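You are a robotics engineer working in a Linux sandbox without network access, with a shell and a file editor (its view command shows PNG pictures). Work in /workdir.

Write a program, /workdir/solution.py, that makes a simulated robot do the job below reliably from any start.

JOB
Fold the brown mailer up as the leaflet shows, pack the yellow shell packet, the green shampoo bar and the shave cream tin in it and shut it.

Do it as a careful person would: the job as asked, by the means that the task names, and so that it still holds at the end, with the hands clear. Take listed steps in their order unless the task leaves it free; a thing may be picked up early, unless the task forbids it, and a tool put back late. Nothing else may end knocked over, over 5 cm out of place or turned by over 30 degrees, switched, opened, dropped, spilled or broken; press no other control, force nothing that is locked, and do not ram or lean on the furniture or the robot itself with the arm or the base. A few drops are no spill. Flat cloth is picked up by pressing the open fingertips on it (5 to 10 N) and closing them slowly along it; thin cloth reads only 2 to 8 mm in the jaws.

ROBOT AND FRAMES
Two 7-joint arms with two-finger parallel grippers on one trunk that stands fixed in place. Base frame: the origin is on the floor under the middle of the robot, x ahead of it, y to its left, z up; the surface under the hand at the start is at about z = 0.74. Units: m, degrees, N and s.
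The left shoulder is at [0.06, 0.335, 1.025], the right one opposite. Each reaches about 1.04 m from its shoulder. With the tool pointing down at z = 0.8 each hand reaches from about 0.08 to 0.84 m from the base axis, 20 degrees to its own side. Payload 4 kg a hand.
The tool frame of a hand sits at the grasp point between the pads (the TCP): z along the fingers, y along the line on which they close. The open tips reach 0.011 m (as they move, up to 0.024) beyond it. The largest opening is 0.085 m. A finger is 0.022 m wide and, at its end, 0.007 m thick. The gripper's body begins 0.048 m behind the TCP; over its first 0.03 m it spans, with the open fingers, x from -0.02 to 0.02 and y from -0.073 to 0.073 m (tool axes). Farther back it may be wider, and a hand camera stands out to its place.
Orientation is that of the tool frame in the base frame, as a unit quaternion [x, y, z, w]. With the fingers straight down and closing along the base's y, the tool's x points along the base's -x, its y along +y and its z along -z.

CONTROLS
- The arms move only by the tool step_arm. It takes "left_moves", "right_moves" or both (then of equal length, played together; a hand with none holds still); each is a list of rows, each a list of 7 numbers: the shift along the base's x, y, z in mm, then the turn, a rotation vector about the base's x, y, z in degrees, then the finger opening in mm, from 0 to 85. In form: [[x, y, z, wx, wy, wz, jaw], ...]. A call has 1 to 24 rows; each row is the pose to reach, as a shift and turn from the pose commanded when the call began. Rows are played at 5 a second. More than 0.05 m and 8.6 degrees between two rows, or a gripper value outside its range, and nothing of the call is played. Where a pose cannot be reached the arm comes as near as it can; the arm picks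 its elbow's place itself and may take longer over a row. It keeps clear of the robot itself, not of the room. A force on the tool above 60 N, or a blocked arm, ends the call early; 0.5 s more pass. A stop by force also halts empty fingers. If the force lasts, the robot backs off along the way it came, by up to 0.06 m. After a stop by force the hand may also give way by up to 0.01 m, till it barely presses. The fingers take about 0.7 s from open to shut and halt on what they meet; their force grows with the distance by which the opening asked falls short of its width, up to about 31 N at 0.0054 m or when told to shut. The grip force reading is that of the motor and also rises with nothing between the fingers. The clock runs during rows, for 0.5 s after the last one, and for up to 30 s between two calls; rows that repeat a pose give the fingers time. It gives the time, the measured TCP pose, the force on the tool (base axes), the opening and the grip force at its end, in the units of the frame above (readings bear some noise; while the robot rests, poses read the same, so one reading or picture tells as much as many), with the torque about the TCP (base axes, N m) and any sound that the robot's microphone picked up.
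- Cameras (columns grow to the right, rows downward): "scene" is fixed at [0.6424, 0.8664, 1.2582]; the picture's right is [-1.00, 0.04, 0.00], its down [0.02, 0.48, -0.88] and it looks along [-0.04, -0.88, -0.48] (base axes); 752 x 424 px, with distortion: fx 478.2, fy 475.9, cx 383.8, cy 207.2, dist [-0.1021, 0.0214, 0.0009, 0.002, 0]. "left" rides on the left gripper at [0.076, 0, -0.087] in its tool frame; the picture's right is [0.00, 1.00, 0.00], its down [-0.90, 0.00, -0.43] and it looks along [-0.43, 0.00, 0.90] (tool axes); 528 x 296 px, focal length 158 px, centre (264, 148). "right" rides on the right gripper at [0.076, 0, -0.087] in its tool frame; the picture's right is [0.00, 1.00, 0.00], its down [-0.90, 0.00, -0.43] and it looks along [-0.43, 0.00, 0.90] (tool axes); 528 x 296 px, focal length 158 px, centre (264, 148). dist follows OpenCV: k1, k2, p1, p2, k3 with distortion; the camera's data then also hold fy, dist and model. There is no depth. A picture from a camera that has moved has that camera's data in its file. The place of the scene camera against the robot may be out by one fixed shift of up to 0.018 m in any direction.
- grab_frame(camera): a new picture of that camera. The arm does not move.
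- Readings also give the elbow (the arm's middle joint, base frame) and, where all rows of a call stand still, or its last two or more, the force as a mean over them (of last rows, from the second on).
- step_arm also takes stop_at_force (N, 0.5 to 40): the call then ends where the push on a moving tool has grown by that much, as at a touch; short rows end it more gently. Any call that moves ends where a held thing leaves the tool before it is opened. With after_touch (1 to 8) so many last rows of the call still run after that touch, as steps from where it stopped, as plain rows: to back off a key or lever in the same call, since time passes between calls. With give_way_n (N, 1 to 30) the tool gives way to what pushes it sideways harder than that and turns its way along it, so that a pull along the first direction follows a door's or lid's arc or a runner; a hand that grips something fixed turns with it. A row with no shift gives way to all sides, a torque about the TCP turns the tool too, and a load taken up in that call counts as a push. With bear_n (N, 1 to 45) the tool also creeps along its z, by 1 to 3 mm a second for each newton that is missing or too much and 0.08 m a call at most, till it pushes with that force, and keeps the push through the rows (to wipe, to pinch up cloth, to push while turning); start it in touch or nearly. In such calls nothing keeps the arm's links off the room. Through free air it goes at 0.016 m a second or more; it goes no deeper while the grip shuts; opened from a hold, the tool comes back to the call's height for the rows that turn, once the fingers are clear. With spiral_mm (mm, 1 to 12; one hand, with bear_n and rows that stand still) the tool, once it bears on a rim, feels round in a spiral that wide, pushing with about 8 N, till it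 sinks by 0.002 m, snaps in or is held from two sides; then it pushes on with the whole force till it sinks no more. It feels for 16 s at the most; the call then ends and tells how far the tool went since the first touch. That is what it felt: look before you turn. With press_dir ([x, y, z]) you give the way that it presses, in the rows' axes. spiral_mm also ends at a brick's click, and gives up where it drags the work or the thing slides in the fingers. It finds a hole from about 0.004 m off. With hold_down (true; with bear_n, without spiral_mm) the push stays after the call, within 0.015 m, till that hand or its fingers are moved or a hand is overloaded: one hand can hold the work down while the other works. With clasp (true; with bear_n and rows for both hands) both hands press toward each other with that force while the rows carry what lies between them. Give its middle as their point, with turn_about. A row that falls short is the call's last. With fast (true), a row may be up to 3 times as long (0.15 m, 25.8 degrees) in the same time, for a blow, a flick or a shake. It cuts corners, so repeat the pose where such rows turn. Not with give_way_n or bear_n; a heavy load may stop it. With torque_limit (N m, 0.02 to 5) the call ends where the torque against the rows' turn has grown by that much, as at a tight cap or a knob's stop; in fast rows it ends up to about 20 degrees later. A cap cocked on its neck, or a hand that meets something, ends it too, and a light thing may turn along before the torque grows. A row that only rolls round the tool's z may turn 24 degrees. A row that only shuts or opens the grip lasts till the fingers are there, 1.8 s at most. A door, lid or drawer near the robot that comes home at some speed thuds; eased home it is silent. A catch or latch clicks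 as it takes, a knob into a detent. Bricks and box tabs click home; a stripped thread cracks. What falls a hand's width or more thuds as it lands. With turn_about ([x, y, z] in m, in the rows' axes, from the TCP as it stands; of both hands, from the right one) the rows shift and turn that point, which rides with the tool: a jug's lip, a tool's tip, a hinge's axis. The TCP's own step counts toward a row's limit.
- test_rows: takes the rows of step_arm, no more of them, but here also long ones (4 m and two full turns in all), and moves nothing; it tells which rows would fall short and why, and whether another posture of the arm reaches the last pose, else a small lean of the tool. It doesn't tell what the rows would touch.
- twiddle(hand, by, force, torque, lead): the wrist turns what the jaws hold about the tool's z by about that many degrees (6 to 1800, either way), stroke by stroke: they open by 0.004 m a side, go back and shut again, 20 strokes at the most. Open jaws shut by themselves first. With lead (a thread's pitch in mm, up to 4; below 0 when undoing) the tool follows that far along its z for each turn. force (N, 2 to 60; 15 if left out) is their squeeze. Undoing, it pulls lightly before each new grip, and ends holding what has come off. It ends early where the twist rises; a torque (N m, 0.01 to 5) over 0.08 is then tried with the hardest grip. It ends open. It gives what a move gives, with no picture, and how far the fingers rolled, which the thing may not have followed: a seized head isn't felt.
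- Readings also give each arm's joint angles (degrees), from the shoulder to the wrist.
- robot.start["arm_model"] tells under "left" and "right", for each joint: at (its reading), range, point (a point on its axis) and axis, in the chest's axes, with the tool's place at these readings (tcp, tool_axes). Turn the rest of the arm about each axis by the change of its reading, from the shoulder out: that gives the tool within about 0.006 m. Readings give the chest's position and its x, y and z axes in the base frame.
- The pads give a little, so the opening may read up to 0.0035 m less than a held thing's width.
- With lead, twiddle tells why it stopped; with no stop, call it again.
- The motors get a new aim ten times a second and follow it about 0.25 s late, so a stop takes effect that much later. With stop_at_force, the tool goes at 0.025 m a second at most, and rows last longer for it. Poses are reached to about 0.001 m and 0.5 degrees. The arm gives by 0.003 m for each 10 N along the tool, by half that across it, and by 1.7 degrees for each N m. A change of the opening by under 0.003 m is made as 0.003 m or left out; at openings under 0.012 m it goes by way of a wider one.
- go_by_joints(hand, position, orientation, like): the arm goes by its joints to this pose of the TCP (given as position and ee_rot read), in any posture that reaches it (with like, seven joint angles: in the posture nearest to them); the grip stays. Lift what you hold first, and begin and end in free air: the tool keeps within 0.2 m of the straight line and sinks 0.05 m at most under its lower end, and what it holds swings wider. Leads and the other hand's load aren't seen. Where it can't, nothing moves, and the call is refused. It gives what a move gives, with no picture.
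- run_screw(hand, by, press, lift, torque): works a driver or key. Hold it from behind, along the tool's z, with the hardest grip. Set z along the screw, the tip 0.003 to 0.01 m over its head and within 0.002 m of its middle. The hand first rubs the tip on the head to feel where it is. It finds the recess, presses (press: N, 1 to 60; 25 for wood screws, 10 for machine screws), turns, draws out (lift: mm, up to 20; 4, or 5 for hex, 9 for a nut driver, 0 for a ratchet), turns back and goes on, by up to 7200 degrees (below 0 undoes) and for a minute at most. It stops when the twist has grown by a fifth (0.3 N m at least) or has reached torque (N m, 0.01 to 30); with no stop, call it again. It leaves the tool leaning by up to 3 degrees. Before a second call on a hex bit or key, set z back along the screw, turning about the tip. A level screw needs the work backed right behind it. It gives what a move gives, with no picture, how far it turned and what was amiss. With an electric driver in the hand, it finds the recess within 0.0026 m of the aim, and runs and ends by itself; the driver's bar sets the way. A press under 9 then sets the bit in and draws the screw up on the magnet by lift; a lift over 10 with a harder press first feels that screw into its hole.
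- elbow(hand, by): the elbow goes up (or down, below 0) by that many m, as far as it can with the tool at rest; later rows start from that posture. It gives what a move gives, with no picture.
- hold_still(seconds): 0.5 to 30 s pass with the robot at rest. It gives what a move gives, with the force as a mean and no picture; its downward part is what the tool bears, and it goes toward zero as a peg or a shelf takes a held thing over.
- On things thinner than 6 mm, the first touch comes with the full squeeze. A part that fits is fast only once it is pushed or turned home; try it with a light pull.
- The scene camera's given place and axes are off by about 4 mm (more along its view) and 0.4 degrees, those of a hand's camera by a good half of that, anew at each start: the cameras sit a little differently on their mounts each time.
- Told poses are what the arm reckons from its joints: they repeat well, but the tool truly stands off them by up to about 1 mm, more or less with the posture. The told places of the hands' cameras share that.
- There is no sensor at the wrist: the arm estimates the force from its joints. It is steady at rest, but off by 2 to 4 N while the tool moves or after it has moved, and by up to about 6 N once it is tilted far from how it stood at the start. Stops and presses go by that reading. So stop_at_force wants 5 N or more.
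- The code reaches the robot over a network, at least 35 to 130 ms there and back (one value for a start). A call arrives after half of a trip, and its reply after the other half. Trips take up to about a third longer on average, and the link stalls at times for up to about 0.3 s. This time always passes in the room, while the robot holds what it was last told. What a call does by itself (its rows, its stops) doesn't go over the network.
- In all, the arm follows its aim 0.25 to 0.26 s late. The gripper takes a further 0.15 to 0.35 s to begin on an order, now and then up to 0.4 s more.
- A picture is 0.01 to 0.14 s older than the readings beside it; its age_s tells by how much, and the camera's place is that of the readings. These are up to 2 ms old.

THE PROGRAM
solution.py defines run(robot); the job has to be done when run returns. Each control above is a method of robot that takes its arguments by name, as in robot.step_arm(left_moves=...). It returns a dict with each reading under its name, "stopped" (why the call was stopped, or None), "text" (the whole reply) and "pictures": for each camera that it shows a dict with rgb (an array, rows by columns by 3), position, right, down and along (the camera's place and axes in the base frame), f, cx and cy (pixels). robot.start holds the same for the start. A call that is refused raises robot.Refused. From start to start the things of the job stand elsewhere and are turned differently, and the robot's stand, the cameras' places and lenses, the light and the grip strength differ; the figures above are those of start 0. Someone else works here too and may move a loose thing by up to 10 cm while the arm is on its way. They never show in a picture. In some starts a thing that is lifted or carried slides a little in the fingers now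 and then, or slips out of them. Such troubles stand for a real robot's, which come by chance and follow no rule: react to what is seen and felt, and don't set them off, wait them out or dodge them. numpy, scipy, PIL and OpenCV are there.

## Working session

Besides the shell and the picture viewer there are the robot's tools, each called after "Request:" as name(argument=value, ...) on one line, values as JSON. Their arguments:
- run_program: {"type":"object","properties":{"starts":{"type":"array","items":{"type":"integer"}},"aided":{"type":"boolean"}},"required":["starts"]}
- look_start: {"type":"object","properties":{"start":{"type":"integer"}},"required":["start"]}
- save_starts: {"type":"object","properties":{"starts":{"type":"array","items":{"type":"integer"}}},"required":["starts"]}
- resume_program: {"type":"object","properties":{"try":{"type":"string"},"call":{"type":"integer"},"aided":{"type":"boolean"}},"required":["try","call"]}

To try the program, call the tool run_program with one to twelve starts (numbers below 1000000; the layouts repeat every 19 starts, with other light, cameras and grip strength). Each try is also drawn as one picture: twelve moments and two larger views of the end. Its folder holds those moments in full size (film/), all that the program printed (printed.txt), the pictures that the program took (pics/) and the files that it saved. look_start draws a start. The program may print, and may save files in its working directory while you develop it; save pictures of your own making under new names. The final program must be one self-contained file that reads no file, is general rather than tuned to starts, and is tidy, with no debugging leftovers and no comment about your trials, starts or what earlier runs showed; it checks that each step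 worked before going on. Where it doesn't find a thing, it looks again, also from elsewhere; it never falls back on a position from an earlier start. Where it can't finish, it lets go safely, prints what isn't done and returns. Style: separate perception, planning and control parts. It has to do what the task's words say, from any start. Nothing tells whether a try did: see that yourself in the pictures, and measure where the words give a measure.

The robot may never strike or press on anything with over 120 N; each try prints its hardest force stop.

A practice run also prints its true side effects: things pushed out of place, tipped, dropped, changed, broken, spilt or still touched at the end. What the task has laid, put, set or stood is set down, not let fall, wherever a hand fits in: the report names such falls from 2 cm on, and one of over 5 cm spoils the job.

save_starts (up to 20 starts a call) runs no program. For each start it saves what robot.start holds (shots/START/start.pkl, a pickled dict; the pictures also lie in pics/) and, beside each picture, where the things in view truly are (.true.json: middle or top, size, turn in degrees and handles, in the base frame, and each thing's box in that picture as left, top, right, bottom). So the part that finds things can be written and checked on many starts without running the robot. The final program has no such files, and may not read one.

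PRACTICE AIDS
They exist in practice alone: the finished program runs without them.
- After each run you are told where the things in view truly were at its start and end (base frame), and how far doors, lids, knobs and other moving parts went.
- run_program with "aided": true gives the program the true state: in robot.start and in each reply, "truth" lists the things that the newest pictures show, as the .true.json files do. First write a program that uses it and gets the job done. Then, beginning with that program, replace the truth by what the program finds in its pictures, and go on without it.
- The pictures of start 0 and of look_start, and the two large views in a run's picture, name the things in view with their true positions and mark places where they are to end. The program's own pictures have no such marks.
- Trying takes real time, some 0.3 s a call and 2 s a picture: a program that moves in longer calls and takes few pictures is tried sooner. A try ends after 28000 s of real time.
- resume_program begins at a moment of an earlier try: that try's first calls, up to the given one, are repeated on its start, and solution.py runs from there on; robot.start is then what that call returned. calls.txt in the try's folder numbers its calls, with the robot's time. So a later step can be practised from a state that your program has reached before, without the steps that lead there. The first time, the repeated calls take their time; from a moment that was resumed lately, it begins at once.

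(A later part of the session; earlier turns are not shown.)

Request:
run_program(starts=[3,12,18,10,0,16], aided=true)

```text
start 3: the program ran to its end; ended at 815 s after 471 calls; force stops 0; side effects: none; picture: runs/045_start3/film.png
truly, at the start (base frame, m): brown mailer middle [0.435, 0.073, 0.741], turned -133.0 degrees; yellow shell packet middle [0.391, -0.268, 0.756], turned 56.0 degrees; brown mailer inside top [0.438, 0.07, 0.743], turned -133.0 degrees; green shampoo bar middle [0.458, -0.313, 0.756], turned 56.0 degrees; shave cream tin middle [0.524, -0.358, 0.756], turned 56.0 degrees; brown goods board middle [0.458, -0.313, 0.744], turned 56.0 degrees; brown mailer right outer wall middle [0.344, -0.025, 0.741], turned to -0.0 degrees (shut 90.0, open 0.0); brown mailer right front ear middle [0.284, 0.048, 0.741], turned to -0.0 degrees (shut 90.0, open 0.0); brown mailer right wall top middle [0.317, -0.053, 0.741], turned to 0.0 degrees (shut 90.0, open 0.0); brown mailer right back ear middle [0.42, -0.079, 0.741], turned to 0.0 degrees (shut 90.0, open 0.0); brown mailer front wall middle [0.366, 0.137, 0.741], turned to 0.0 degrees (shut 90.0, open 0.0); brown mailer back wall middle [0.504, 0.009, 0.741], turned to -0.0 degrees (shut 90.0, open 0.0); brown mailer right inner wall middle [0.291, -0.081, 0.741], turned to 0.0 degrees (shut 90.0, open 0.0); brown mailer right lid wing middle [0.495, -0.138, 0.741], turned to 0.0 degrees (shut 90.0, open 0.0); brown mailer lid middle [0.572, -0.055, 0.741], turned to -0.0 degrees (shut 90.0, open 0.0); brown mailer left outer wall middle [0.526, 0.171, 0.741], turned to -0.0 degrees (shut 90.0, open 0.0)
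truly, at the end (base frame, m): brown mailer right wall top middle [0.429, 0.069, 0.812], turned to 93.5 degrees (shut 90.0, open 0.0); brown mailer left wall top middle [0.48, 0.253, 0.812], turned to 94.5 degrees (shut 90.0, open 0.0); brown mailer right lid wing middle [0.434, 0.082, 0.784], turned to 100.3 degrees (shut 90.0, open 0.0); brown mailer right outer wall middle [0.428, 0.066, 0.777], turned to 89.6 degrees (shut 90.0, open 0.0); brown mailer right inner wall middle [0.43, 0.073, 0.777], turned to 86.0 degrees (shut 90.0, open 0.0); brown mailer left outer wall middle [0.481, 0.256, 0.777], turned to 89.6 degrees (shut 90.0, open 0.0); brown mailer left inner wall middle [0.479, 0.249, 0.777], turned to 84.9 degrees (shut 90.0, open 0.0); brown mailer lid middle [0.455, 0.161, 0.81], turned to 91.2 degrees (shut 90.0, open 0.0); brown mailer front wall middle [0.397, 0.177, 0.777], turned to 89.3 degrees (shut 90.0, open 0.0); brown mailer tuck flap middle [0.4, 0.176, 0.776], turned to 88.4 degrees (shut 90.0, open 0.0); brown mailer back wall middle [0.511, 0.146, 0.777], turned to 91.1 degrees (shut 90.0, open 0.0); teal t-shirt middle [0.61, 0.643, 0.772], its own corners (two of the hem, then the upper outer ends) [[0.615, 0.564, 0.741], [0.607, 0.636, 0.741], [0.709, 0.693, 0.741], [0.534, 0.588, 0.741]], the middle of its top edge [0.633, 0.727, 0.745], 20% lying open; brown goods board middle [0.458, -0.313, 0.744], turned 56.0 degrees
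truly, parts that move: brown mailer right outer wall turns from 90 (shut) to 0 (open) degrees: -0 at the start, -0 to 90.4 on the way, 89.6 at the end; brown mailer right front ear turns from 90 (shut) to 0 (open) degrees: -0 at the start, -78.8 to 140.3 on the way, 89.5 at the end; brown mailer right wall top turns from 90 (shut) to 0 (open) degrees: 0 at the start, -0.3 to 99.2 on the way, 93.5 at the end; brown mailer right back ear turns from 90 (shut) to 0 (open) degrees: 0 at the start, -76.4 to 148.5 on the way, 89.5 at the end; brown mailer front wall turns from 90 (shut) to 0 (open) degrees: 0 at the start, 0 to 163.3 on the way, 89.3 at the end; brown mailer back wall turns from 90 (shut) to 0 (open) degrees: -0 at the start, -0 to 161.9 on the way, 91.1 at the end; brown mailer right inner wall turns from 90 (shut) to 0 (open) degrees: 0 at the start, 0 to 108.7 on the way, 86 at the end; brown mailer right lid wing turns from 90 (shut) to 0 (open) degrees: 0 at the start, 0 to 172 on the way, 100.3 at the end
The mailer is folded, packed and shut.

start 12: the program ran to its end; ended at 809 s after 482 calls; force stops 0; side effects: none; picture: runs/045_start12/film.png
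truly, at the start (base frame, m): brown mailer middle [0.478, 0.144, 0.741], turned -90.0 degrees; yellow shell packet middle [0.511, -0.252, 0.756], turned 84.0 degrees; brown mailer inside top [0.482, 0.144, 0.743], turned -90.0 degrees; green shampoo bar middle [0.591, -0.26, 0.756], turned 84.0 degrees; shave cream tin middle [0.67, -0.268, 0.756], turned 84.0 degrees; brown goods board middle [0.591, -0.26, 0.744], turned 84.0 degrees; brown mailer front wall middle [0.384, 0.145, 0.741], turned to 0.0 degrees (shut 90.0, open 0.0); brown mailer right front ear middle [0.384, 0.024, 0.741], turned to -0.0 degrees (shut 90.0, open 0.0); brown mailer right outer wall middle [0.477, 0.01, 0.741], turned to -0.0 degrees (shut 90.0, open 0.0); brown mailer back wall middle [0.573, 0.144, 0.741], turned to -0.0 degrees (shut 90.0, open 0.0); brown mailer right inner wall middle [0.477, -0.067, 0.741], turned to 0.0 degrees (shut 90.0, open 0.0); brown mailer left front ear middle [0.386, 0.266, 0.741], turned to -0.0 degrees (shut 90.0, open 0.0); brown mailer left outer wall middle [0.479, 0.278, 0.741], turned to -0.0 degrees (shut 90.0, open 0.0); brown mailer right wall top middle [0.477, -0.028, 0.741], turned to 0.0 degrees (shut 90.0, open 0.0); brown mailer right back ear middle [0.571, 0.023, 0.741], turned to 0.0 degrees (shut 90.0, open 0.0); brown mailer left back ear middle [0.572, 0.265, 0.741], turned to 0.0 degrees (shut 90.0, open 0.0)
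truly, at the end (base frame, m): brown mailer middle [0.452, 0.158, 0.741], turned -96.0 degrees; yellow shell packet middle [0.457, 0.156, 0.751], turned 174.0 degrees; green shampoo bar middle [0.455, 0.157, 0.768], turned 174.0 degrees; shave cream tin middle [0.67, -0.268, 0.756], turned 84.0 degrees; brown goods board middle [0.591, -0.26, 0.744], turned 84.0 degrees; brown mailer left lid wing middle [0.529, 0.264, 0.87], turned to 0.5 degrees (shut 90.0, open 0.0); brown mailer left wall top middle [0.461, 0.253, 0.812], turned to 90.8 degrees (shut 90.0, open 0.0); brown mailer left outer wall middle [0.462, 0.256, 0.777], turned to 89.6 degrees (shut 90.0, open 0.0); brown mailer tuck flap middle [0.529, 0.15, 0.958], turned to 0.6 degrees (shut 90.0, open 0.0); brown mailer lid middle [0.518, 0.151, 0.87], turned to -6.5 degrees (shut 90.0, open 0.0); brown mailer back wall middle [0.511, 0.152, 0.777], turned to 89.5 degrees (shut 90.0, open 0.0); brown mailer front wall middle [0.393, 0.164, 0.777], turned to 89.1 degrees (shut 90.0, open 0.0); brown mailer right lid wing middle [0.507, 0.038, 0.87], turned to 0.0 degrees (shut 90.0, open 0.0); brown mailer right wall top middle [0.443, 0.063, 0.812], turned to 93.1 degrees (shut 90.0, open 0.0); brown mailer right inner wall middle [0.443, 0.067, 0.777], turned to 86.3 degrees (shut 90.0, open 0.0); teal t-shirt middle [0.711, 0.643, 0.772], its own corners (two of the hem, then the upper outer ends) [[0.715, 0.564, 0.741], [0.707, 0.636, 0.741], [0.809, 0.692, 0.741], [0.634, 0.588, 0.741]], the middle of its top edge [0.734, 0.727, 0.745], 20% lying open
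truly, parts that move: brown mailer front wall turns from 90 (shut) to 0 (open) degrees: 0 at the start, 0 to 163.1 on the way, 89.1 at the end; brown mailer right front ear turns from 90 (shut) to 0 (open) degrees: -0 at the start, -78.8 to 137.7 on the way, 89.5 at the end; brown mailer right outer wall turns from 90 (shut) to 0 (open) degrees: -0 at the start, -0 to 90.4 on the way, 89.6 at the end; brown mailer back wall turns from 90 (shut) to 0 (open) degrees: -0 at the start, -0 to 162.4 on the way, 89.5 at the end; brown mailer right inner wall turns from 90 (shut) to 0 (open) degrees: 0 at the start, 0 to 110.5 on the way, 86.3 at the end; brown mailer left front ear turns from 90 (shut) to 0 (open) degrees: -0 at the start, -78.8 to 141.5 on the way, 89.5 at the end; brown mailer left outer wall turns from 90 (shut) to 0 (open) degrees: -0 at the start, -0 to 90.3 on the way, 89.6 at the end; brown mailer right wall top turns from 90 (shut) to 0 (open) degrees: 0 at the start, -0.4 to 97.1 on the way, 93.1 at the end
Trying to pack the green shampoo bar: what was carried has left the fingers.
Trying to pack the shave cream tin: the shave cream tin has gone from its place.
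Trying to pack the shave cream tin: the shave cream tin has gone from its place.
Trying to pack the shave cream tin: the shave cream tin has gone from its place.
Trying to pack the shave cream tin: the shave cream tin has gone from its place.
Not done: pack the shave cream tin; fold the tuck flap in; fold the left wing in; fold the right wing in; shut the lid.

start 18: the program ran to its end; ended at 754 s after 421 calls; force stops 0; side effects: kit box on the floor; picture: runs/045_start18/film.png
truly, at the start (base frame, m): brown mailer middle [0.442, 0.3, 0.741], turned -103.0 degrees; yellow shell packet middle [0.643, -0.082, 0.756], turned -45.0 degrees; brown mailer inside top [0.446, 0.299, 0.743], turned -103.0 degrees; green shampoo bar middle [0.587, -0.139, 0.756], turned -45.0 degrees; shave cream tin middle [0.53, -0.196, 0.756], turned -45.0 degrees; brown mailer left back ear middle [0.56, 0.397, 0.741], turned to 0.0 degrees (shut 90.0, open 0.0); brown mailer back wall middle [0.534, 0.279, 0.741], turned to -0.0 degrees (shut 90.0, open 0.0); brown goods board middle [0.587, -0.139, 0.744], turned -45.0 degrees; brown mailer left lid wing middle [0.65, 0.369, 0.741], turned to 0.0 degrees (shut 90.0, open 0.0); brown mailer left outer wall middle [0.472, 0.43, 0.741], turned to -0.0 degrees (shut 90.0, open 0.0); brown mailer lid middle [0.625, 0.258, 0.741], turned to -0.0 degrees (shut 90.0, open 0.0); brown mailer left wall top middle [0.48, 0.468, 0.741], turned to 0.0 degrees (shut 90.0, open 0.0); brown mailer left inner wall middle [0.489, 0.505, 0.741], turned to 0.0 degrees (shut 90.0, open 0.0); brown mailer left front ear middle [0.378, 0.439, 0.741], turned to -0.0 degrees (shut 90.0, open 0.0); brown mailer right back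 ear middle [0.506, 0.161, 0.741], turned to 0.0 degrees (shut 90.0, open 0.0); brown mailer front wall middle [0.35, 0.321, 0.741], turned to 0.0 degrees (shut 90.0, open 0.0)
truly, at the end (base frame, m): brown mailer middle [0.105, 0.211, 0.052], turned -126.0 degrees; yellow shell packet middle [0.383, 0.217, 0.748], turned -143.0 degrees; brown mailer inside top [0.108, 0.209, 0.054], turned -126.0 degrees; green shampoo bar middle [0.587, -0.139, 0.756], turned -45.0 degrees; shave cream tin middle [0.53, -0.196, 0.756], turned -45.0 degrees; brown goods board middle [0.587, -0.139, 0.744], turned -45.0 degrees
truly, parts that move: brown mailer left back ear turns from 90 (shut) to 0 (open) degrees: 0 at the start, -77.8 to 147.9 on the way, 89.5 at the end; brown mailer back wall turns from 90 (shut) to 0 (open) degrees: -0 at the start, -0 to 162.3 on the way, 91.1 at the end; brown mailer left lid wing turns from 90 (shut) to 0 (open) degrees: 0 at the start, -1.4 to 0.6 on the way, -1.4 at the end; brown mailer left outer wall turns from 90 (shut) to 0 (open) degrees: -0 at the start, -0 to 90.3 on the way, 89.6 at the end; brown mailer lid turns from 90 (shut) to 0 (open) degrees: -0 at the start, -18 to 10.7 on the way, -4 at the end; brown mailer left wall top turns from 90 (shut) to 0 (open) degrees: 0 at the start, -0.5 to 99.6 on the way, 93.6 at the end; brown mailer left inner wall turns from 90 (shut) to 0 (open) degrees: 0 at the start, 0 to 108.6 on the way, 85.8 at the end; brown mailer left front ear turns from 90 (shut) to 0 (open) degrees: -0 at the start, -78.8 to 143.4 on the way, 89.5 at the end
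Trying to roll the right wall over: the arm was stopped (stopped in row 2 (right hand): the arm was blocked (upper arm on something outside); the commanded pose is now the measured one).
Trying to pack the yellow shell packet: the mailer cannot be made out.
Trying to pack the yellow shell packet: the mailer cannot be made out.
Trying to pack the yellow shell packet: the mailer cannot be made out.
Trying to pack the yellow shell packet: the mailer cannot be made out.
Not done: pack the yellow shell packet; pack the green shampoo bar; pack the shave cream tin; fold the tuck flap in; fold the left wing in; fold the right wing in; shut the lid.

start 10: the program ran to its end; ended at 844 s after 483 calls; force stops 0; side effects: none; picture: runs/045_start10/film.png
truly, at the start (base frame, m): brown mailer middle [0.444, 0.263, 0.741], turned -93.0 degrees; yellow shell packet middle [0.555, -0.192, 0.756], turned -152.0 degrees; brown mailer inside top [0.448, 0.262, 0.743], turned -93.0 degrees; green shampoo bar middle [0.517, -0.121, 0.756], turned -152.0 degrees; shave cream tin middle [0.479, -0.051, 0.756], turned -152.0 degrees; brown mailer back wall middle [0.538, 0.258, 0.741], turned to -0.0 degrees (shut 90.0, open 0.0); brown mailer left outer wall middle [0.45, 0.396, 0.741], turned to -0.0 degrees (shut 90.0, open 0.0); brown mailer front wall middle [0.349, 0.267, 0.741], turned to 0.0 degrees (shut 90.0, open 0.0); brown mailer left back ear middle [0.543, 0.379, 0.741], turned to 0.0 degrees (shut 90.0, open 0.0); brown goods board middle [0.517, -0.121, 0.744], turned -152.0 degrees; brown mailer left front ear middle [0.357, 0.389, 0.741], turned to -0.0 degrees (shut 90.0, open 0.0); brown mailer left wall top middle [0.452, 0.435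, 0.741], turned to 0.0 degrees (shut 90.0, open 0.0); brown mailer right outer wall middle [0.437, 0.129, 0.741], turned to -0.0 degrees (shut 90.0, open 0.0); brown mailer left inner wall middle [0.454, 0.473, 0.741], turned to 0.0 degrees (shut 90.0, open 0.0); brown mailer right back ear middle [0.53, 0.137, 0.741], turned to 0.0 degrees (shut 90.0, open 0.0); brown mailer right inner wall middle [0.433, 0.052, 0.741], turned to 0.0 degrees (shut 90.0, open 0.0)
truly, at the end (base frame, m): brown mailer right wall top middle [0.442, 0.069, 0.812], turned to 91.7 degrees (shut 90.0, open 0.0); brown mailer left wall top middle [0.461, 0.258, 0.812], turned to 91.6 degrees (shut 90.0, open 0.0); brown mailer right lid wing middle [0.445, 0.081, 0.784], turned to 98.7 degrees (shut 90.0, open 0.0); brown mailer right outer wall middle [0.442, 0.066, 0.777], turned to 89.6 degrees (shut 90.0, open 0.0); brown mailer right inner wall middle [0.442, 0.073, 0.777], turned to 87.7 degrees (shut 90.0, open 0.0); brown mailer left outer wall middle [0.462, 0.262, 0.777], turned to 89.6 degrees (shut 90.0, open 0.0); brown mailer left inner wall middle [0.461, 0.255, 0.777], turned to 87.8 degrees (shut 90.0, open 0.0); brown mailer front wall middle [0.392, 0.17, 0.777], turned to 89.3 degrees (shut 90.0, open 0.0); brown mailer lid middle [0.452, 0.164, 0.81], turned to 91.2 degrees (shut 90.0, open 0.0); brown mailer back wall middle [0.51, 0.158, 0.777], turned to 91.1 degrees (shut 90.0, open 0.0); brown goods board middle [0.517, -0.121, 0.744], turned -152.0 degrees
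truly, parts that move: brown mailer back wall turns from 90 (shut) to 0 (open) degrees: -0 at the start, -0 to 162.4 on the way, 91.1 at the end; brown mailer left outer wall turns from 90 (shut) to 0 (open) degrees: -0 at the start, -0 to 90.3 on the way, 89.6 at the end; brown mailer front wall turns from 90 (shut) to 0 (open) degrees: 0 at the start, 0 to 163.1 on the way, 89.3 at the end; brown mailer left back ear turns from 90 (shut) to 0 (open) degrees: 0 at the start, -78.2 to 144.8 on the way, 89.5 at the end; brown mailer left front ear turns from 90 (shut) to 0 (open) degrees: -0 at the start, -78.8 to 143.6 on the way, 89.5 at the end; brown mailer left wall top turns from 90 (shut) to 0 (open) degrees: 0 at the start, -0.5 to 99.3 on the way, 91.6 at the end; brown mailer right outer wall turns from 90 (shut) to 0 (open) degrees: -0 at the start, -0 to 90.4 on the way, 89.6 at the end; brown mailer left inner wall turns from 90 (shut) to 0 (open) degrees: 0 at the start, 0 to 109.4 on the way, 87.8 at the end
The mailer is folded, packed and shut.

start 0: the program ran to its end; ended at 815 s after 467 calls; force stops 0; side effects: none; picture: runs/045_start0/film.png
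truly, at the start (base frame, m): brown mailer middle [0.491, 0.156, 0.741], turned -88.0 degrees; yellow shell packet middle [0.552, -0.39, 0.756], turned 145.0 degrees; brown mailer inside top [0.495, 0.156, 0.743], turned -88.0 degrees; green shampoo bar middle [0.599, -0.325, 0.756], turned 145.0 degrees; shave cream tin middle [0.645, -0.26, 0.756], turned 145.0 degrees; brown goods board middle [0.599, -0.325, 0.744], turned 145.0 degrees; brown mailer back wall middle [0.585, 0.159, 0.741], turned to -0.0 degrees (shut 90.0, open 0.0); brown mailer front wall middle [0.396, 0.152, 0.741], turned to 0.0 degrees (shut 90.0, open 0.0); brown mailer left outer wall middle [0.485, 0.289, 0.741], turned to -0.0 degrees (shut 90.0, open 0.0); brown mailer left back ear middle [0.579, 0.28, 0.741], turned to 0.0 degrees (shut 90.0, open 0.0); brown mailer right outer wall middle [0.496, 0.022, 0.741], turned to -0.0 degrees (shut 90.0, open 0.0); brown mailer right back ear middle [0.588, 0.038, 0.741], turned to 0.0 degrees (shut 90.0, open 0.0); brown mailer lid middle [0.678, 0.163, 0.741], turned to -0.0 degrees (shut 90.0, open 0.0); brown mailer left front ear middle [0.393, 0.273, 0.741], turned to -0.0 degrees (shut 90.0, open 0.0); brown mailer left wall top middle [0.484, 0.328, 0.741], turned to 0.0 degrees (shut 90.0, open 0.0); brown mailer right front ear middle [0.402, 0.031, 0.741], turned to -0.0 degrees (shut 90.0, open 0.0)
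truly, at the end (base frame, m): brown mailer middle [0.459, 0.159, 0.741], turned -92.0 degrees; yellow shell packet middle [0.463, 0.159, 0.751], turned -2.0 degrees; brown mailer inside top [0.462, 0.158, 0.743], turned -92.0 degrees; green shampoo bar middle [0.461, 0.159, 0.768], turned -2.0 degrees; shave cream tin middle [0.461, 0.16, 0.784], turned -126.0 degrees; brown mailer right lid wing middle [0.521, 0.043, 0.869], turned to 0.0 degrees (shut 90.0, open 0.0); brown mailer left lid wing middle [0.529, 0.27, 0.87], turned to 0.5 degrees (shut 90.0, open 0.0); brown mailer right wall top middle [0.455, 0.063, 0.812], turned to 93.7 degrees (shut 90.0, open 0.0); brown mailer tuck flap middle [0.536, 0.156, 0.958], turned to 0.5 degrees (shut 90.0, open 0.0); brown mailer right outer wall middle [0.455, 0.06, 0.777], turned to 89.6 degrees (shut 90.0, open 0.0); brown mailer right inner wall middle [0.455, 0.067, 0.777], turned to 85.7 degrees (shut 90.0, open 0.0); brown mailer right front ear middle [0.422, 0.065, 0.776], turned to 89.5 degrees (shut 90.0, open 0.0); brown mailer lid middle [0.525, 0.156, 0.87], turned to -6.7 degrees (shut 90.0, open 0.0); brown mailer left wall top middle [0.462, 0.254, 0.812], turned to 92.1 degrees (shut 90.0, open 0.0); brown mailer left outer wall middle [0.462, 0.257, 0.777], turned to 89.6 degrees (shut 90.0, open 0.0); brown mailer back wall middle [0.518, 0.156, 0.777], turned to 89.5 degrees (shut 90.0, open 0.0)
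truly, parts that move: brown mailer back wall turns from 90 (shut) to 0 (open) degrees: -0 at the start, -0 to 162.5 on the way, 89.5 at the end; brown mailer front wall turns from 90 (shut) to 0 (open) degrees: 0 at the start, 0 to 163.1 on the way, 89.1 at the end; brown mailer left outer wall turns from 90 (shut) to 0 (open) degrees: -0 at the start, -0 to 90.4 on the way, 89.6 at the end; brown mailer left back ear turns from 90 (shut) to 0 (open) degrees: 0 at the start, -78.5 to 148.8 on the way, 89.5 at the end; brown mailer right outer wall turns from 90 (shut) to 0 (open) degrees: -0 at the start, -0 to 90.3 on the way, 89.6 at the end; brown mailer right back ear turns from 90 (shut) to 0 (open) degrees: 0 at the start, -78.5 to 148.3 on the way, 89.5 at the end; brown mailer lid turns from 90 (shut) to 0 (open) degrees: -0 at the start, -19.3 to 10.4 on the way, -6.7 at the end; brown mailer left front ear turns from 90 (shut) to 0 (open) degrees: -0 at the start, -78.8 to 141.5 on the way, 89.5 at the end
Trying to pack the shave cream tin: the shave cream tin is not to be seen in the mailer.
Trying to pack the shave cream tin: the shave cream tin is not to be seen in the mailer.
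Trying to pack the shave cream tin: the shave cream tin is not to be seen in the mailer.
Trying to pack the shave cream tin: the shave cream tin is not to be seen in the mailer.
Not done: pack the shave cream tin; fold the tuck flap in; fold the left wing in; fold the right wing in; shut the lid.

start 16: the program ran to its end; ended at 828 s after 475 calls; force stops 0; side effects: kit box flap is still touched; picture: runs/045_start16/film.png
truly, at the start (base frame, m): brown mailer middle [0.507, 0.048, 0.741], turned -21.0 degrees; yellow shell packet middle [0.495, -0.221, 0.756], turned 23.0 degrees; brown mailer inside top [0.509, 0.052, 0.743], turned -21.0 degrees; green shampoo bar middle [0.526, -0.295, 0.756], turned 23.0 degrees; shave cream tin middle [0.557, -0.369, 0.756], turned 23.0 degrees; brown goods board middle [0.526, -0.295, 0.744], turned 23.0 degrees; brown mailer back wall middle [0.54, 0.137, 0.741], turned to -0.0 degrees (shut 90.0, open 0.0); brown mailer lid middle [0.573, 0.224, 0.741], turned to -0.0 degrees (shut 90.0, open 0.0); brown mailer left back ear middle [0.426, 0.178, 0.741], turned to 0.0 degrees (shut 90.0, open 0.0); brown mailer left lid wing middle [0.467, 0.263, 0.741], turned to 0.0 degrees (shut 90.0, open 0.0); brown mailer right back ear middle [0.653, 0.093, 0.741], turned to 0.0 degrees (shut 90.0, open 0.0); brown mailer left outer wall middle [0.382, 0.095, 0.741], turned to -0.0 degrees (shut 90.0, open 0.0); brown mailer right lid wing middle [0.679, 0.184, 0.741], turned to 0.0 degrees (shut 90.0, open 0.0); brown mailer right outer wall middle [0.633, 0.001, 0.741], turned to -0.0 degrees (shut 90.0, open 0.0); brown mailer left wall top middle [0.345, 0.109, 0.741], turned to -0.0 degrees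 (shut 90.0, open 0.0); brown mailer tuck flap middle [0.604, 0.307, 0.741], turned to -0.0 degrees (shut 90.0, open 0.0)
truly, at the end (base frame, m): brown mailer middle [0.46, 0.16, 0.741], turned -101.0 degrees; yellow shell packet middle [0.465, 0.16, 0.751], turned 169.0 degrees; brown mailer inside top [0.464, 0.16, 0.743], turned -101.0 degrees; green shampoo bar middle [0.462, 0.161, 0.768], turned 169.0 degrees; shave cream tin middle [0.466, 0.16, 0.784], turned 111.0 degrees; brown mailer tuck flap middle [0.431, 0.166, 0.908], turned to 68.4 degrees (shut 90.0, open 0.0); brown mailer lid middle [0.49, 0.154, 0.863], turned to 29.2 degrees (shut 90.0, open 0.0); brown mailer left lid wing middle [0.484, 0.24, 0.85], turned to 99.3 degrees (shut 90.0, open 0.0); brown mailer right lid wing middle [0.451, 0.078, 0.85], turned to 100.2 degrees (shut 90.0, open 0.0); brown mailer left wall top middle [0.479, 0.254, 0.812], turned to 93.5 degrees (shut 90.0, open 0.0); brown mailer front wall middle [0.402, 0.172, 0.777], turned to 89.4 degrees (shut 90.0, open 0.0); brown mailer right wall top middle [0.441, 0.067, 0.812], turned to 92.8 degrees (shut 90.0, open 0.0); brown mailer back wall middle [0.518, 0.149, 0.777], turned to 90.3 degrees (shut 90.0, open 0.0); brown mailer right inner wall middle [0.442, 0.071, 0.777], turned to 86.6 degrees (shut 90.0, open 0.0); brown mailer left outer wall middle [0.48, 0.257, 0.777], turned to 89.6 degrees (shut 90.0, open 0.0); brown mailer right front ear middle [0.409, 0.074, 0.776], turned to 89.5 degrees (shut 90.0, open 0.0)
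truly, parts that move: brown mailer back wall turns from 90 (shut) to 0 (open) degrees: -0 at the start, -0 to 162.1 on the way, 90.3 at the end; brown mailer lid turns from 90 (shut) to 0 (open) degrees: -0 at the start, -18.5 to 61.1 on the way, 29.2 at the end; brown mailer left back ear turns from 90 (shut) to 0 (open) degrees: 0 at the start, -77 to 148.7 on the way, 89.5 at the end; brown mailer left lid wing turns from 90 (shut) to 0 (open) degrees: 0 at the start, -11.5 to 170.5 on the way, 99.3 at the end; brown mailer right back ear turns from 90 (shut) to 0 (open) degrees: 0 at the start, -77 to 147.6 on the way, 89.5 at the end; brown mailer left outer wall turns from 90 (shut) to 0 (open) degrees: -0 at the start, -0 to 90.3 on the way, 89.6 at the end; brown mailer right lid wing turns from 90 (shut) to 0 (open) degrees: 0 at the start, 0 to 172 on the way, 100.2 at the end; brown mailer right outer wall turns from 90 (shut) to 0 (open) degrees: -0 at the start, -0 to 90.4 on the way, 89.6 at the end
Trying to shut the lid: a pose is out of reach.
Trying to shut the lid: the arm was stopped (stopped in row 1 (right hand): the arm was blocked (hand on something outside); the commanded pose is now the measured one).
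Trying to shut the lid: the arm was stopped (stopped in row 1 (right hand): the arm was blocked (hand on something outside); the commanded pose is now the measured one).
Trying to shut the lid: the arm was stopped (stopped in row 1 (right hand): the arm was blocked (hand on something outside); the commanded pose is now the measured one).
Not done: shut the lid.
```

```bash
cd /workdir; awk '/^== 8/,0' runs/045_start18/log.txt | cut -c1-190 | head -150
```

```text
== 8 roll the right wall over (call 187, 655s real)
#188 ! stopped in row 3 (right hand): the held thing left the tool;
#189 353s r:[146 -30 112] F[0 -2 1] w14 [2.6 -3.2 -0.1] 
#190 354s r:[240 -30 130] F[0 -3 -1] w14 [2.6 -3.2 -0.1] 
#191 358s r:[240 -30 130] F[0 -2 0] w14 [2.6 -3.2 -0.1] 
#192 360s l:[-240 -30 129] F[-1 -1 -1] w14 [2.6 -3.2 -0.1] 
#193 364s l:[-240 -30 130] F[-1 -1 0] w14 [2.6 -3.2 -0.1] 
#194 366s l:[-56 -24 97] F[-2 -2 0] w14 [2.6 -3.4 -0.2] 
 L26 ag0.94 n332 sp[0.2 0.1 0.1] err [-0.5 -0.9 -0.1]
#197 372s l:[-46 -4 12] F[-1 -2 1] w14 [-0.5 -0.9 -0.1] 
#198 373s l:[-46 -3 4] F[-1 -1 2] w14 [-0.6 -0.8 -0.2] 
#199 374s l:[-46 -3 4] F[0 -7 28] w16 [-0.6 -0.8 -0.2] 
#200 376s l:[-46 -4 4] F[1 -3 29] w15 [-0.6 -0.8 -0.2] 
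#201 379s r:[264 -1 56] F[1 -1 -1] w14 [-0.6 -0.8 -0.2] 
 L27 ag0.89 n117 sp[0.2 0.2 0.1] err [-0.4 -0.8 0.]
#204 380s r:[264 -1 5] F[1 -3 -2] w14 [-0.3 -0.7 0.] 
#205 382s r:[257 -2 1] F[8 -3 2] w14 [-0.3 -0.7 0.] 
#206 385s r:[255 -2 4] F[10 -1 -1] w14 [-1.1 -0.3 -0.] RT3 RI3
#207 388s r:[255 1 4] F[11 -3 4] w13 [-1.1 -0.3 -0.] 
#209 elbow right
#210 394s r:[245 2 8] F[1 -3 -3] w14 j6=-1 ey-421 [-1.5 -0.1 0.1] RO6
#211 ! the right upper arm leant on something, up to 51 N | stopped in row 2 (right hand): the arm was blocked (upper arm on something outside); the commanded pose is now the measured one
#211 395s r:[242 1 10] F[2 0 -1] w5 j6=-2 ey-431 [-10.2 -0.5 -0.] RO4
FAIL the arm was stopped (stopped in row 2 (right hand): the arm was blocked (upper arm on something outside); the commanded pose is now the measured one)
#212 ! the right upper arm leant on something, up to 7 N
#212 396s l:[-46 -3 4] F[-1 -2 2] w24 [-11.1 -1.6 -0.] B88
#213 398s l:[-55 -4 73] F[1 -3 -3] w24 [-11.1 -1.7 -0.3] 
#214 399s l:[-53 -14 139] F[-1 -1 -2] w24 [-11. -1.7 -0.3] RO-0 RT1 RI1
#215 401s r:[242 2 11] F[1 0 -1] w15 j6=-2 ey-431 [-11. -1.7 -0.3] 
#216 402s r:[284 2 67] F[0 -1 -2] w15 j6=14 ey-415 [-11.1 -1.7 -0.3] 
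#217 elbow right
#218 405s r:[277 41 131] F[0 -2 -1] w15 [-11.1 -1.7 -0.3] 
#219 407s l:[-240 -30 138] F[1 0 0] w85 [-11.2 -2.1 -0.1] 
#220 410s l:[-240 -30 130] F[-1 -1 0] w85 [-11.2 -2.1 -0.1] 
#221 412s r:[240 -29 130] F[0 -1 0] w85 [-11.2 -2.1 -0.1] 
#222 416s r:[240 -30 130] F[0 0 -2] w85 [-11.2 -2.1 -0.1] 
#223 418s l:[-199 -70 211] F[-1 -2 -1] w85 r:[200 -70 210] F[0 -1 -1] w85 [-11.3 -2.2 -0.1] 
 L28 ag0.99 n351 sp[0.2 0.4 0.1] err [-0. -0.5 0.1] RO3/-0.0
== 8 roll the right wall over (call 225, 750s real)
#226 420s r:[262 -31 130] F[-1 -1 0] w14 [0. -0.3 0.1] 
#227 422s r:[261 -30 130] F[0 -3 -1] w14 [0. -0.3 0.1] 
#228 424s l:[-241 -30 130] F[0 0 -1] w13 [0.1 -0.4 0.1] 
#229 429s l:[-240 -30 129] F[0 -1 -1] w13 [0.1 -0.4 0.1] 
#230 431s l:[-56 -24 97] F[-1 -2 0] w13 [-0. -0.5 0.1] 
 L29 ag0.94 n322 sp[0.2 0.2 0.1] err [-0.8 -0.6 -0.1]
#233 435s l:[-47 -4 12] F[-1 -1 0] w13 [-0.8 -0.2 0.1] 
#234 437s l:[-46 -4 4] F[0 -2 2] w14 [-0.8 -0.2 0.1] 
#235 438s l:[-46 -4 4] F[0 -4 9] w14 [-0.8 -0.2 0.1] 
#236 439s l:[-46 -4 4] F[0 -1 10] w14 [-0.8 -0.2 0.1] 
#237 441s l:[-46 -4 4] F[0 -1 10] w14 [-0.8 -0.2 0.1] 
#238 442s l:[-23 7 4] F[-5 -2 10] w14 [21.2 9.7 0.3] 
#239 445s l:[-144 -32 111] F[0 -1 -1] w13 [0.2 0.2 0.6] 
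 L30 ag0.99 n427 sp[0.2 0.2 0.] err [-0.3 -0.3 0.]
#242 446s r:[240 -30 130] F[0 -1 0] w14 [-0.3 -0.3 0.] 
#243 448s r:[240 -30 130] F[0 0 0] w14 [-0.3 -0.3 0.] 
#244 449s l:[-240 -30 130] F[0 -2 -1] w13 [-0.1 -0.3 0.] 
#245 450s l:[-240 -30 130] F[-1 -2 -1] w13 [-0.1 -0.3 0.] 
#246 453s l:[-56 -25 96] F[-3 -1 -1] w13 [-0.4 -0.3 0.] 
 L31 ag0.96 n333 sp[0.2 0.2 0.1] err [-0.5 -0.5 0.]
#249 457s l:[-46 -4 12] F[0 -3 0] w13 [-0.5 -0.5 0.] 
#250 459s l:[-46 -3 4] F[-1 -3 0] w14 [-0.5 -0.5 0.] 
#251 460s l:[-46 -2 4] F[-1 -8 28] w15 [-0.5 -0.5 0.] 
#252 461s l:[-46 -3 3] F[0 -3 30] w15 [-0.5 -0.3 -0.1] 
#253 464s r:[264 -2 55] F[0 -1 0] w14 [-0.3 -0.3 -0.1] 
 L32 ag0.88 n115 sp[0.1 0.2 0.] err [-0.1 -0.1 0.]
#256 466s r:[263 -2 5] F[1 -1 -1] w14 [-0.1 -0.1 0.] 
#257 468s r:[257 0 0] F[8 -1 1] w14 [-0.1 -0.1 0.] 
#258 471s r:[256 -1 4] F[9 -3 0] w14 [-0.6 -0.2 -0.] RT2
#259 473s r:[256 3 4] F[12 -3 3] w14 [-0.6 -0.2 -0.] RI3
#261 elbow right
#262 478s r:[246 3 8] F[0 0 -2] w14 j6=14 j7=163 [-1. -0.1 0.1] RO6 RT4
#263 elbow right
#264 482s r:[178 1 92] F[1 0 -2] w0 [-1. -0.1 0.1] F86 RO48 RT8 RI7
 L33 ag0.74 n172 sp[0.2 0.2 0.1] err [-0.1 -0.1 0.1] RO51/48.1 RT0/8.1
#267 484s r:[107 1 60] F[3 -1 -2] w0 [0.5 -0.1 0.4] RBE91 RO90 RT-0 RFE91 RI1
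#269 elbow right
#270 ! stopped in row 3 (right hand): the held thing left the tool;
#271 492s r:[107 -8 97] F[1 -3 1] w0 j6=13 [0.5 -0.1 0.4] RBE89 RO88 RT2 RFE89
#272 495s r:[88 -7 70] F[2 0 3] w27 j6=-22 [0.5 -0.1 0.4] RO90 RT89 RI9
#273 498s r:[81 -8 28] F[0 0 2] w38 j6=-43 [0.5 -0.1 0.4] RT99 RI48
#274 500s r:[85 -7 13] F[3 -4 7] w32 j6=-41 [-0.1 -0.1 0.1] RT97 RI64
#275 501s r:[89 -8 13] F[-1 -2 3] w23 j6=-40 [-0.1 -0.1 0.1] RT82 RI86
#276 503s r:[91 -7 14] F[0 -1 5] w18 j6=-41 [-0.1 -0.1 0.1] RT74 RI98
#277 505s r:[95 -7 14] F[2 -1 6] w9 j6=-41 [-0.1 -0.1 0.1] RT71 RI109
#278 506s r:[95 -7 14] F[5 -4 16] w10 j6=-40 [-0.1 -0.1 0.1] 
#279 ! heard: click, click
#279 509s r:[96 -8 10] F[0 -2 2] w24 j6=-40 [-0.1 -0.1 0.1] F88 RT82 RI98
#280 511s r:[92 -3 87] F[1 -3 1] w0 j6=-49 [0.5 -0.1 0.4] 
#281 514s r:[91 -3 76] F[7 -6 22] w0 j6=-48 [0.5 -0.1 0.4] RT94 RI87
#282 516s r:[118 -27 93] F[1 -1 1] w0 j6=-25 [0.5 -0.1 0.4] 
#283 518s r:[240 -31 130] F[-1 -3 -1] w14 j6=-57 [-0.1 -0.1 0.1] 
#284 519s r:[280 -40 260] F[1 -2 -1] w14 j5=-167 j6=-74 [-0.1 -0.1 0.1] 
#286 535s r:[241 -30 130] F[1 -1 -1] w14 [-0.1 -0.1 0.1] 
 L34 ag0.90 n150 sp[0.3 0.2 0.1] err [-0.3 -0.5 -0.] RO90/89.6
== 9 roll the left wall over (call 288, 959s real)
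#289 538s l:[-147 -35 106] F[-2 -1 -2] w13 [-0.7 -1.6 0.3] 
#290 539s l:[-240 -30 131] F[0 -2 -2] w13 [-0.7 -1.6 0.3] 
#291 543s l:[-240 -30 130] F[0 -1 0] w13 [-0.7 -1.6 0.3] 
#292 544s r:[239 -30 130] F[-1 -1 -1] w14 [-0.7 -1.6 0.3] 
#293 547s r:[240 -30 131] F[0 -2 0] w14 [-0.7 -1.6 0.3] 
#294 549s r:[56 -24 97] F[-1 -2 -1] w14 [-0.6 -1.6 0.3] 
 L35 ag0.97 n317 sp[0.3 0.2 0.1] err [0.3 -0.5 0.1]
#297 554s r:[46 -3 12] F[-1 -1 1] w14 [0.3 -0.5 0.1] 
#298 555s r:[46 -4 4] F[0 -3 -2] w14 [0.3 -0.5 0.1] 
#299 556s r:[46 -3 4] F[5 -5 12] w14 [-0.7 -0.6 0.1] 
#300 558s r:[46 -3 4] F[-1 0 9] w14 [-0.7 -0.6 0.1] 
#301 559s r:[46 -3 4] F[-1 0 10] w14 [-0.7 -0.6 0.1] 
#302 561s r:[73 9 4] F[-2 -2 9] w14 [22.9 10.2 1.1] 
#303 563s r:[152 -30 106] F[1 -1 -1] w14 [-0.5 -3.1 1.3] 
 L36 ag0.98 n299 sp[0.4 0.2 0.1] err [-0.1 -1.1 0.]
#306 565s l:[-240 -30 130] F[-3 0 0] w13 [-0.1 -1.1 0.] 
#307 566s l:[-240 -29 130] F[0 -1 -1] w13 [-0.1 -1.1 0.] 
#308 568s r:[240 -30 130] F[0 -2 -1] w14 [0.1 -1.1 0.1] 
#309 569s r:[241 -30 131] F[-1 -2 -1] w14 [0.1 -1.1 0.1] 
#310 571s r:[56 -25 96] F[1 -2 -2] w14 [-0.1 -1.1 0.] 
 L37 ag0.95 n312 sp[0.3 0.2 0.1] err [0. -0.7 0.1]
#313 576s r:[46 -3 12] F[0 -2 0] w14 [0. -0.7 0.1] 
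#314 577s r:[46 -3 4] F[1 -2 0] w14 [0. -0.7 0.1] 
#315 578s r:[46 -2 4] F[8 -7 25] w15 [0. -0.7 0.1] 
#316 580s r:[45 -3 4] F[2 -3 28] w15 [0. -0.7 0.1] 
#317 583s l:[-264 -2 56] F[0 -2 -1] w13 [0. -0.7 0.1] 
 L38 ag0.94 n128 sp[0.2 0.2 0.1] err [-0.5 -1.1 -0.]
#320 585s l:[-263 -1 5] F[-1 -1 0] w13 [-0.7 -1. -0.1] 
#321 586s l:[-257 -1 1] F[-8 0 -2] w13 [-0.7 -1. -0.1] 
#322 590s l:[-256 -2 6] F[-8 -1 -1] w13 [-0.5 -1.1 -0.] LT4 LI4
#323 592s l:[-256 1 5] F[-10 -2 1] w13 [-0.5 -1.1 -0.] 
#324 596s l:[-246 2 8] F[-2 -2 -2] w14 [-0.5 -1.1 -0.] LO6
#325 598s l:[-178 0 92] F[-4 -2 -1] w0 [-0.5 -1.1 -0.] LO48 LT8 LI8
 L39 ag0.74 n170 sp[0.2 0.2 0.1] err [-0.8 -1.2 -0.1] LO51/48.3 LT0/8.3
#328 ! stopped in row 4 (left hand): the held thing left the tool; 
#329 600s l:[-107 0 62] F[-6 -2 0] w0 [-0.8 -1.2 -0.1] LBE90 LO90 LT-0 LI1 LFE90
#331 606s l:[-108 -7 97] F[-2 -1 -2] w0 [-0.8 -1.2 -0.1] LO87 LT3
#332 609s l:[-88 -5 70] F[-4 -1 3] w26 [-0.8 -1.2 -0.1] LO90 LT91 LI8
#333 611s l:[-81 -7 28] F[0 -1 0] w38 j6=5 [-0.8 -1.2 -0.1] LT100 LI48
#334 613s l:[-86 -7 14] F[-2 -3 6] w32 j6=2 [-0.8 -1.2 -0.1] LI61
#335 614s l:[-88 -7 14] F[1 -2 5] w26 j6=2 [-0.8 -1.2 -0.1] LT88 LI76
#336 616s l:[-90 -7 15] F[3 -1 5] w20 j6=2 [-0.8 -1.2 -0.1] LT79 LI91
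#337 618s l:[-96 -7 14] F[-2 -1 5] w9 j6=2 [-0.8 -1.2 -0.1] LT72 LI109
#338 ! heard: click, click
#338 619s l:[-96 -7 14] F[-1 -4 16] w9 j6=1 [-0.8 -1.2 -0.1] LT80 LI100
#339 621s l:[-96 -7 11] F[0 -2 -1] w24 j6=1 [-0.8 -1.2 -0.1] LI98
#340 623s l:[-93 -3 86] F[-1 -1 -2] w0 [-0.8 -1.2 -0.1] 
#341 626s l:[-92 -2 76] F[1 -8 22] w0 [-0.8 -1.2 -0.1] LT95 LI86
#342 628s l:[-116 -28 97] F[-1 0 -1] w0 [-0.8 -1.2 -0.1] B89
#343 630s l:[-240 -30 130] F[1 -2 -2] w14 [-0.8 -1.2 -0.1] 
#344 631s l:[-240 -30 130] F[0 -2 -2] w14 [-0.8 -1.2 -0.1] 
 L40 ag0.94 n184 sp[0.2 0.2 0.1] err [-0.3 -1.2 0.2] LO89/89.7
== 10 pack the yellow shell packet (call 346, 1129s real)
#347 633s l:[-241 -30 130] F[-1 -2 -1] w14 [-0.3 -1.2 0.2] 
#348 634s l:[-240 -30 130] F[-1 -1 -1] w14 [-0.3 -1.2 0.2] F89
```

View /workdir/runs/045_start3/film.png

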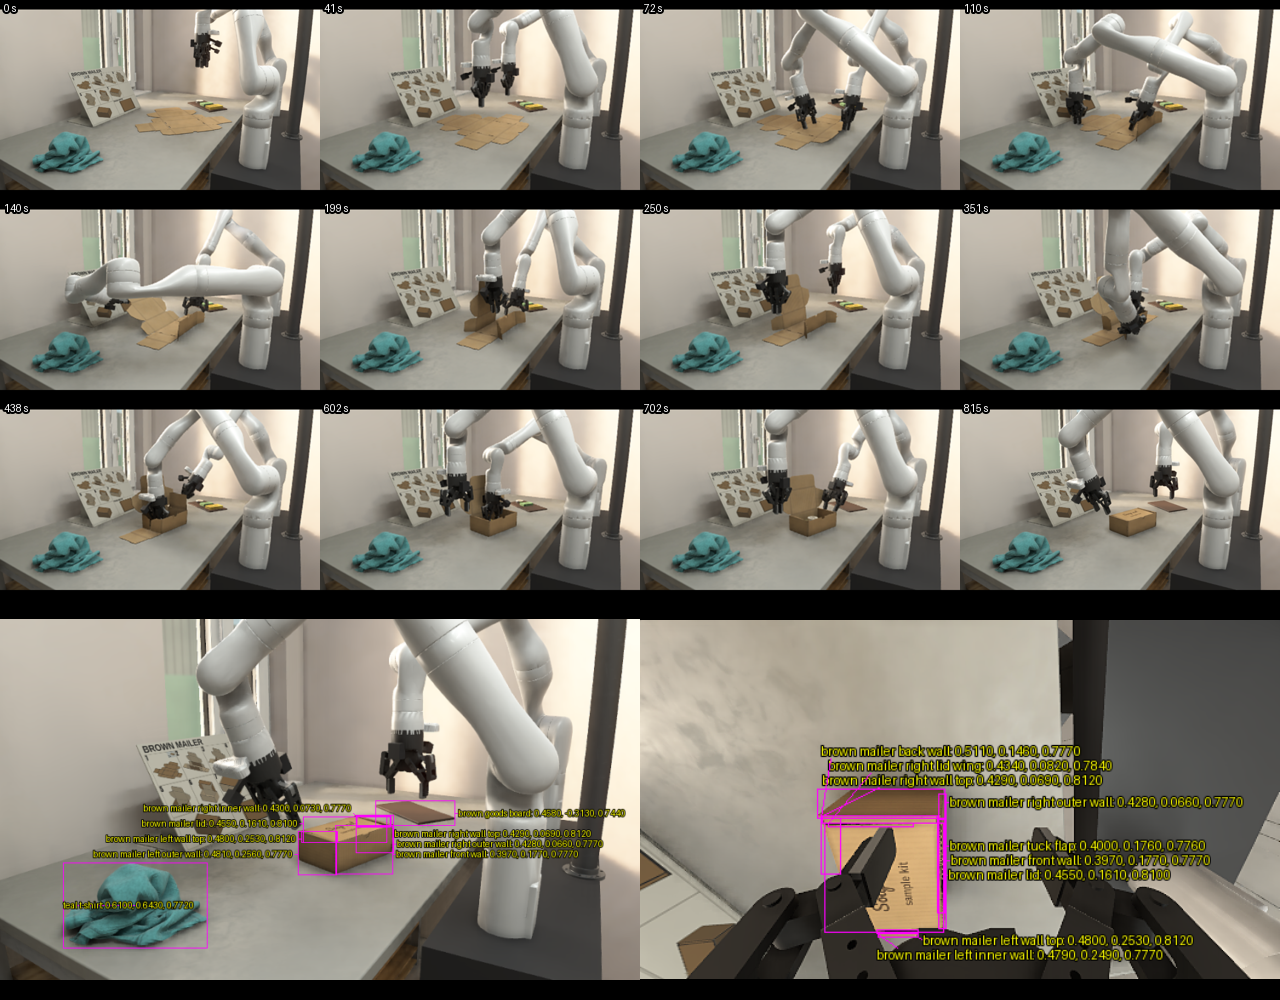

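```bash
cd /workdir; awk '/^== 10/,0' runs/045_start18/log.txt | cut -c1-170 | head -60
```

```text
== 10 pack the yellow shell packet (call 346, 1129s real)
#347 633s l:[-241 -30 130] F[-1 -2 -1] w14 [-0.3 -1.2 0.2] 
#348 634s l:[-240 -30 130] F[-1 -1 -1] w14 [-0.3 -1.2 0.2] F89
#349 636s r:[46 -4 4] F[-4 1 10] w14 [0.7 -1.1 0.2] 
#350 638s r:[58 -55 4] F[0 3 10] w14 [7.9 -44.5 -2.8] 
#351 640s r:[149 -34 107] F[-1 -2 -1] w14 [0.8 1.1 -3.8] 
 L41 ag1.00 n233 sp[0.3 0.2 0.2] err [-0.4 -1. -0.5]
#354 641s l:[-240 -29 130] F[-2 -1 -2] w85 [-0.4 -1. -0.5] 
#355 643s l:[-240 -30 130] F[0 0 -2] w85 [-0.4 -1. -0.5] 
#356 644s r:[240 -30 130] F[0 -2 -1] w85 [-0.4 -1. -0.5] 
#358 651s r:[240 -30 131] F[1 -1 -1] w85 [-0.4 -1. -0.5] 
#359 653s r:[293 190 169] F[0 -1 -1] w85 [-0.4 -1. -0.5] 
 L42 yellow [642.6 -83.1 748.] [0.4 1.1 -0.5 0.] 0
#361 657s r:[199 236 111] F[0 -1 -2] w85 [-0.4 -1. -0.5] 
 L43 yellow [643.1 -82.6 748.] [-0.1 0.6 -0.5 -0.3] 0
#363 659s r:[198 235 51] F[0 -2 -1] w85 [-0.4 -1. -0.5] 
 L44 yellow [642.7 -82.1 748.] [0.3 0.1 -0.5 -0.3] 0
#365 660s r:[197 234 40] F[0 0 -1] w67 [-0.4 -1. -0.5] 
#366 662s r:[198 236 11] F[-1 -1 0] w67 [-0.4 -1. -0.5] 
#367 664s r:[198 235 12] F[0 0 -2] w52 [-0.4 -1. -0.5] 
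#368 665s r:[198 236 46] F[0 -1 -2] w52 [-0.4 -1. -0.5] 
#369 670s r:[200 -30 47] F[0 -2 0] w52 [5.9 -72.2 -41.5] B91 RW2
 L45 ag0.72 n88 sp[0.3 0.3 0.3] err [38.5 -40.5 -90.]
#372 675s r:[0 -8 110] F[0 -1 -1] w52 [-63.3 -37.6 -97.] 
 L46 ag0.16 n18 sp[2.2 1.9 0.9] err [37. 92.9 -81.]
FAIL the mailer cannot be made out
#375 ! heard: thud
#375 681s r:[1 -7 0] F[-1 -1 1] w52 [-161.9 -235. -73.] 
#376 682s l:[-92 172 130] F[-1 1 -1] w85 [-161.9 -235. -73.] 
#377 684s l:[-92 172 200] F[-2 0 -1] w85 [-161.9 -235. -73.] 
#378 685s l:[-87 179 230] F[-1 0 -2] w85 [-161.9 -235. -73.] 
#379 686s r:[1 -7 0] F[0 -1 2] w62 [-161.9 -235. -73.] 
#380 687s r:[0 -9 69] F[0 -1 -1] w62 [-161.9 -235. -73.] 
#381 689s r:[24 24 131] F[-1 -1 -1] w62 [-162.7 -234.4 -73.] 
#382 693s l:[-240 -30 130] F[-1 -1 -1] w85 j4=145 [-162.7 -234.4 -73.] 
#383 695s l:[-241 -30 130] F[0 0 0] w85 j4=145 [-162.7 -234.4 -73.] 
#384 698s r:[240 -31 129] F[-1 -1 1] w85 [-162.7 -234.4 -73.] 
#386 704s r:[240 -30 131] F[-2 0 1] w85 [-162.7 -234.4 -73.] 
#387 706s l:[-200 -70 210] F[-1 -1 -1] w85 j4=136 r:[200 -70 210] F[-1 -2 1] w85 [-162.7 -234.4 -73.] 
 L47 ag0.16 n15 sp[10. 12.5 0.7] err [-160.2 -244. -72.4]
#390 708s l:[-201 -70 210] F[-1 -1 -1] w85 j4=136 [-162.7 -234.4 -73.] 
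#391 709s l:[-200 -70 280] F[-1 -1 -2] w85 [-162.7 -234.4 -73.] 
#392 710s l:[-176 -37 311] F[-2 0 -2] w85 [-162.7 -234.4 -73.] 
#393 712s r:[200 -70 210] F[-1 -2 0] w85 [-162.7 -234.4 -73.] 
#394 713s r:[199 -71 280] F[-2 -2 -1] w85 [-162.7 -234.4 -73.] 
#395 714s r:[216 -49 309] F[-2 0 -1] w85 [-162.7 -234.4 -73.] 
#396 717s l:[-240 -29 130] F[-2 0 -1] w85 j4=145 [-162.7 -234.4 -73.] 
#397 719s l:[-240 -30 131] F[-1 -1 -1] w85 j4=145 [-162.7 -234.4 -73.] 
#398 721s r:[240 -30 129] F[0 -3 0] w85 [-162.7 -234.4 -73.] 
#399 723s r:[240 -30 131] F[-1 -1 2] w85 [-162.7 -234.4 -73.] 
#400 726s l:[-200 -71 211] F[-2 -1 0] w85 j4=136 r:[199 -70 210] F[-1 0 -1] w85 [-162.7 -234.4 -73.] 
 L48 ag0.16 n16 sp[10. 12.5 0.7] err [-160.7 -243.5 -72.5]
#403 727s l:[-200 -71 210] F[-2 -1 0] w85 j4=136 [-162.7 -234.4 -73.] 
#404 729s l:[-200 -70 281] F[-1 0 -2] w85 [-162.7 -234.4 -73.] 
#405 730s l:[-175 -38 310] F[-1 -1 -2] w85 [-162.7 -234.4 -73.] 
#406 731s r:[199 -70 210] F[-1 1 -2] w85 [-162.7 -234.4 -73.] 
#407 732s r:[200 -70 280] F[1 0 -2] w85 [-162.7 -234.4 -73.] 
#408 734s r:[216 -49 309] F[-1 -3 -2] w85 [-162.7 -234.4 -73.] 
#409 736s l:[-239 -29 130] F[-1 1 0] w85 j4=146 [-162.1 -233.6 -73.] 
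#410 739s l:[-240 -30 130] F[-1 -1 0] w85 j4=146 [-162.1 -233.6 -73.] 
```

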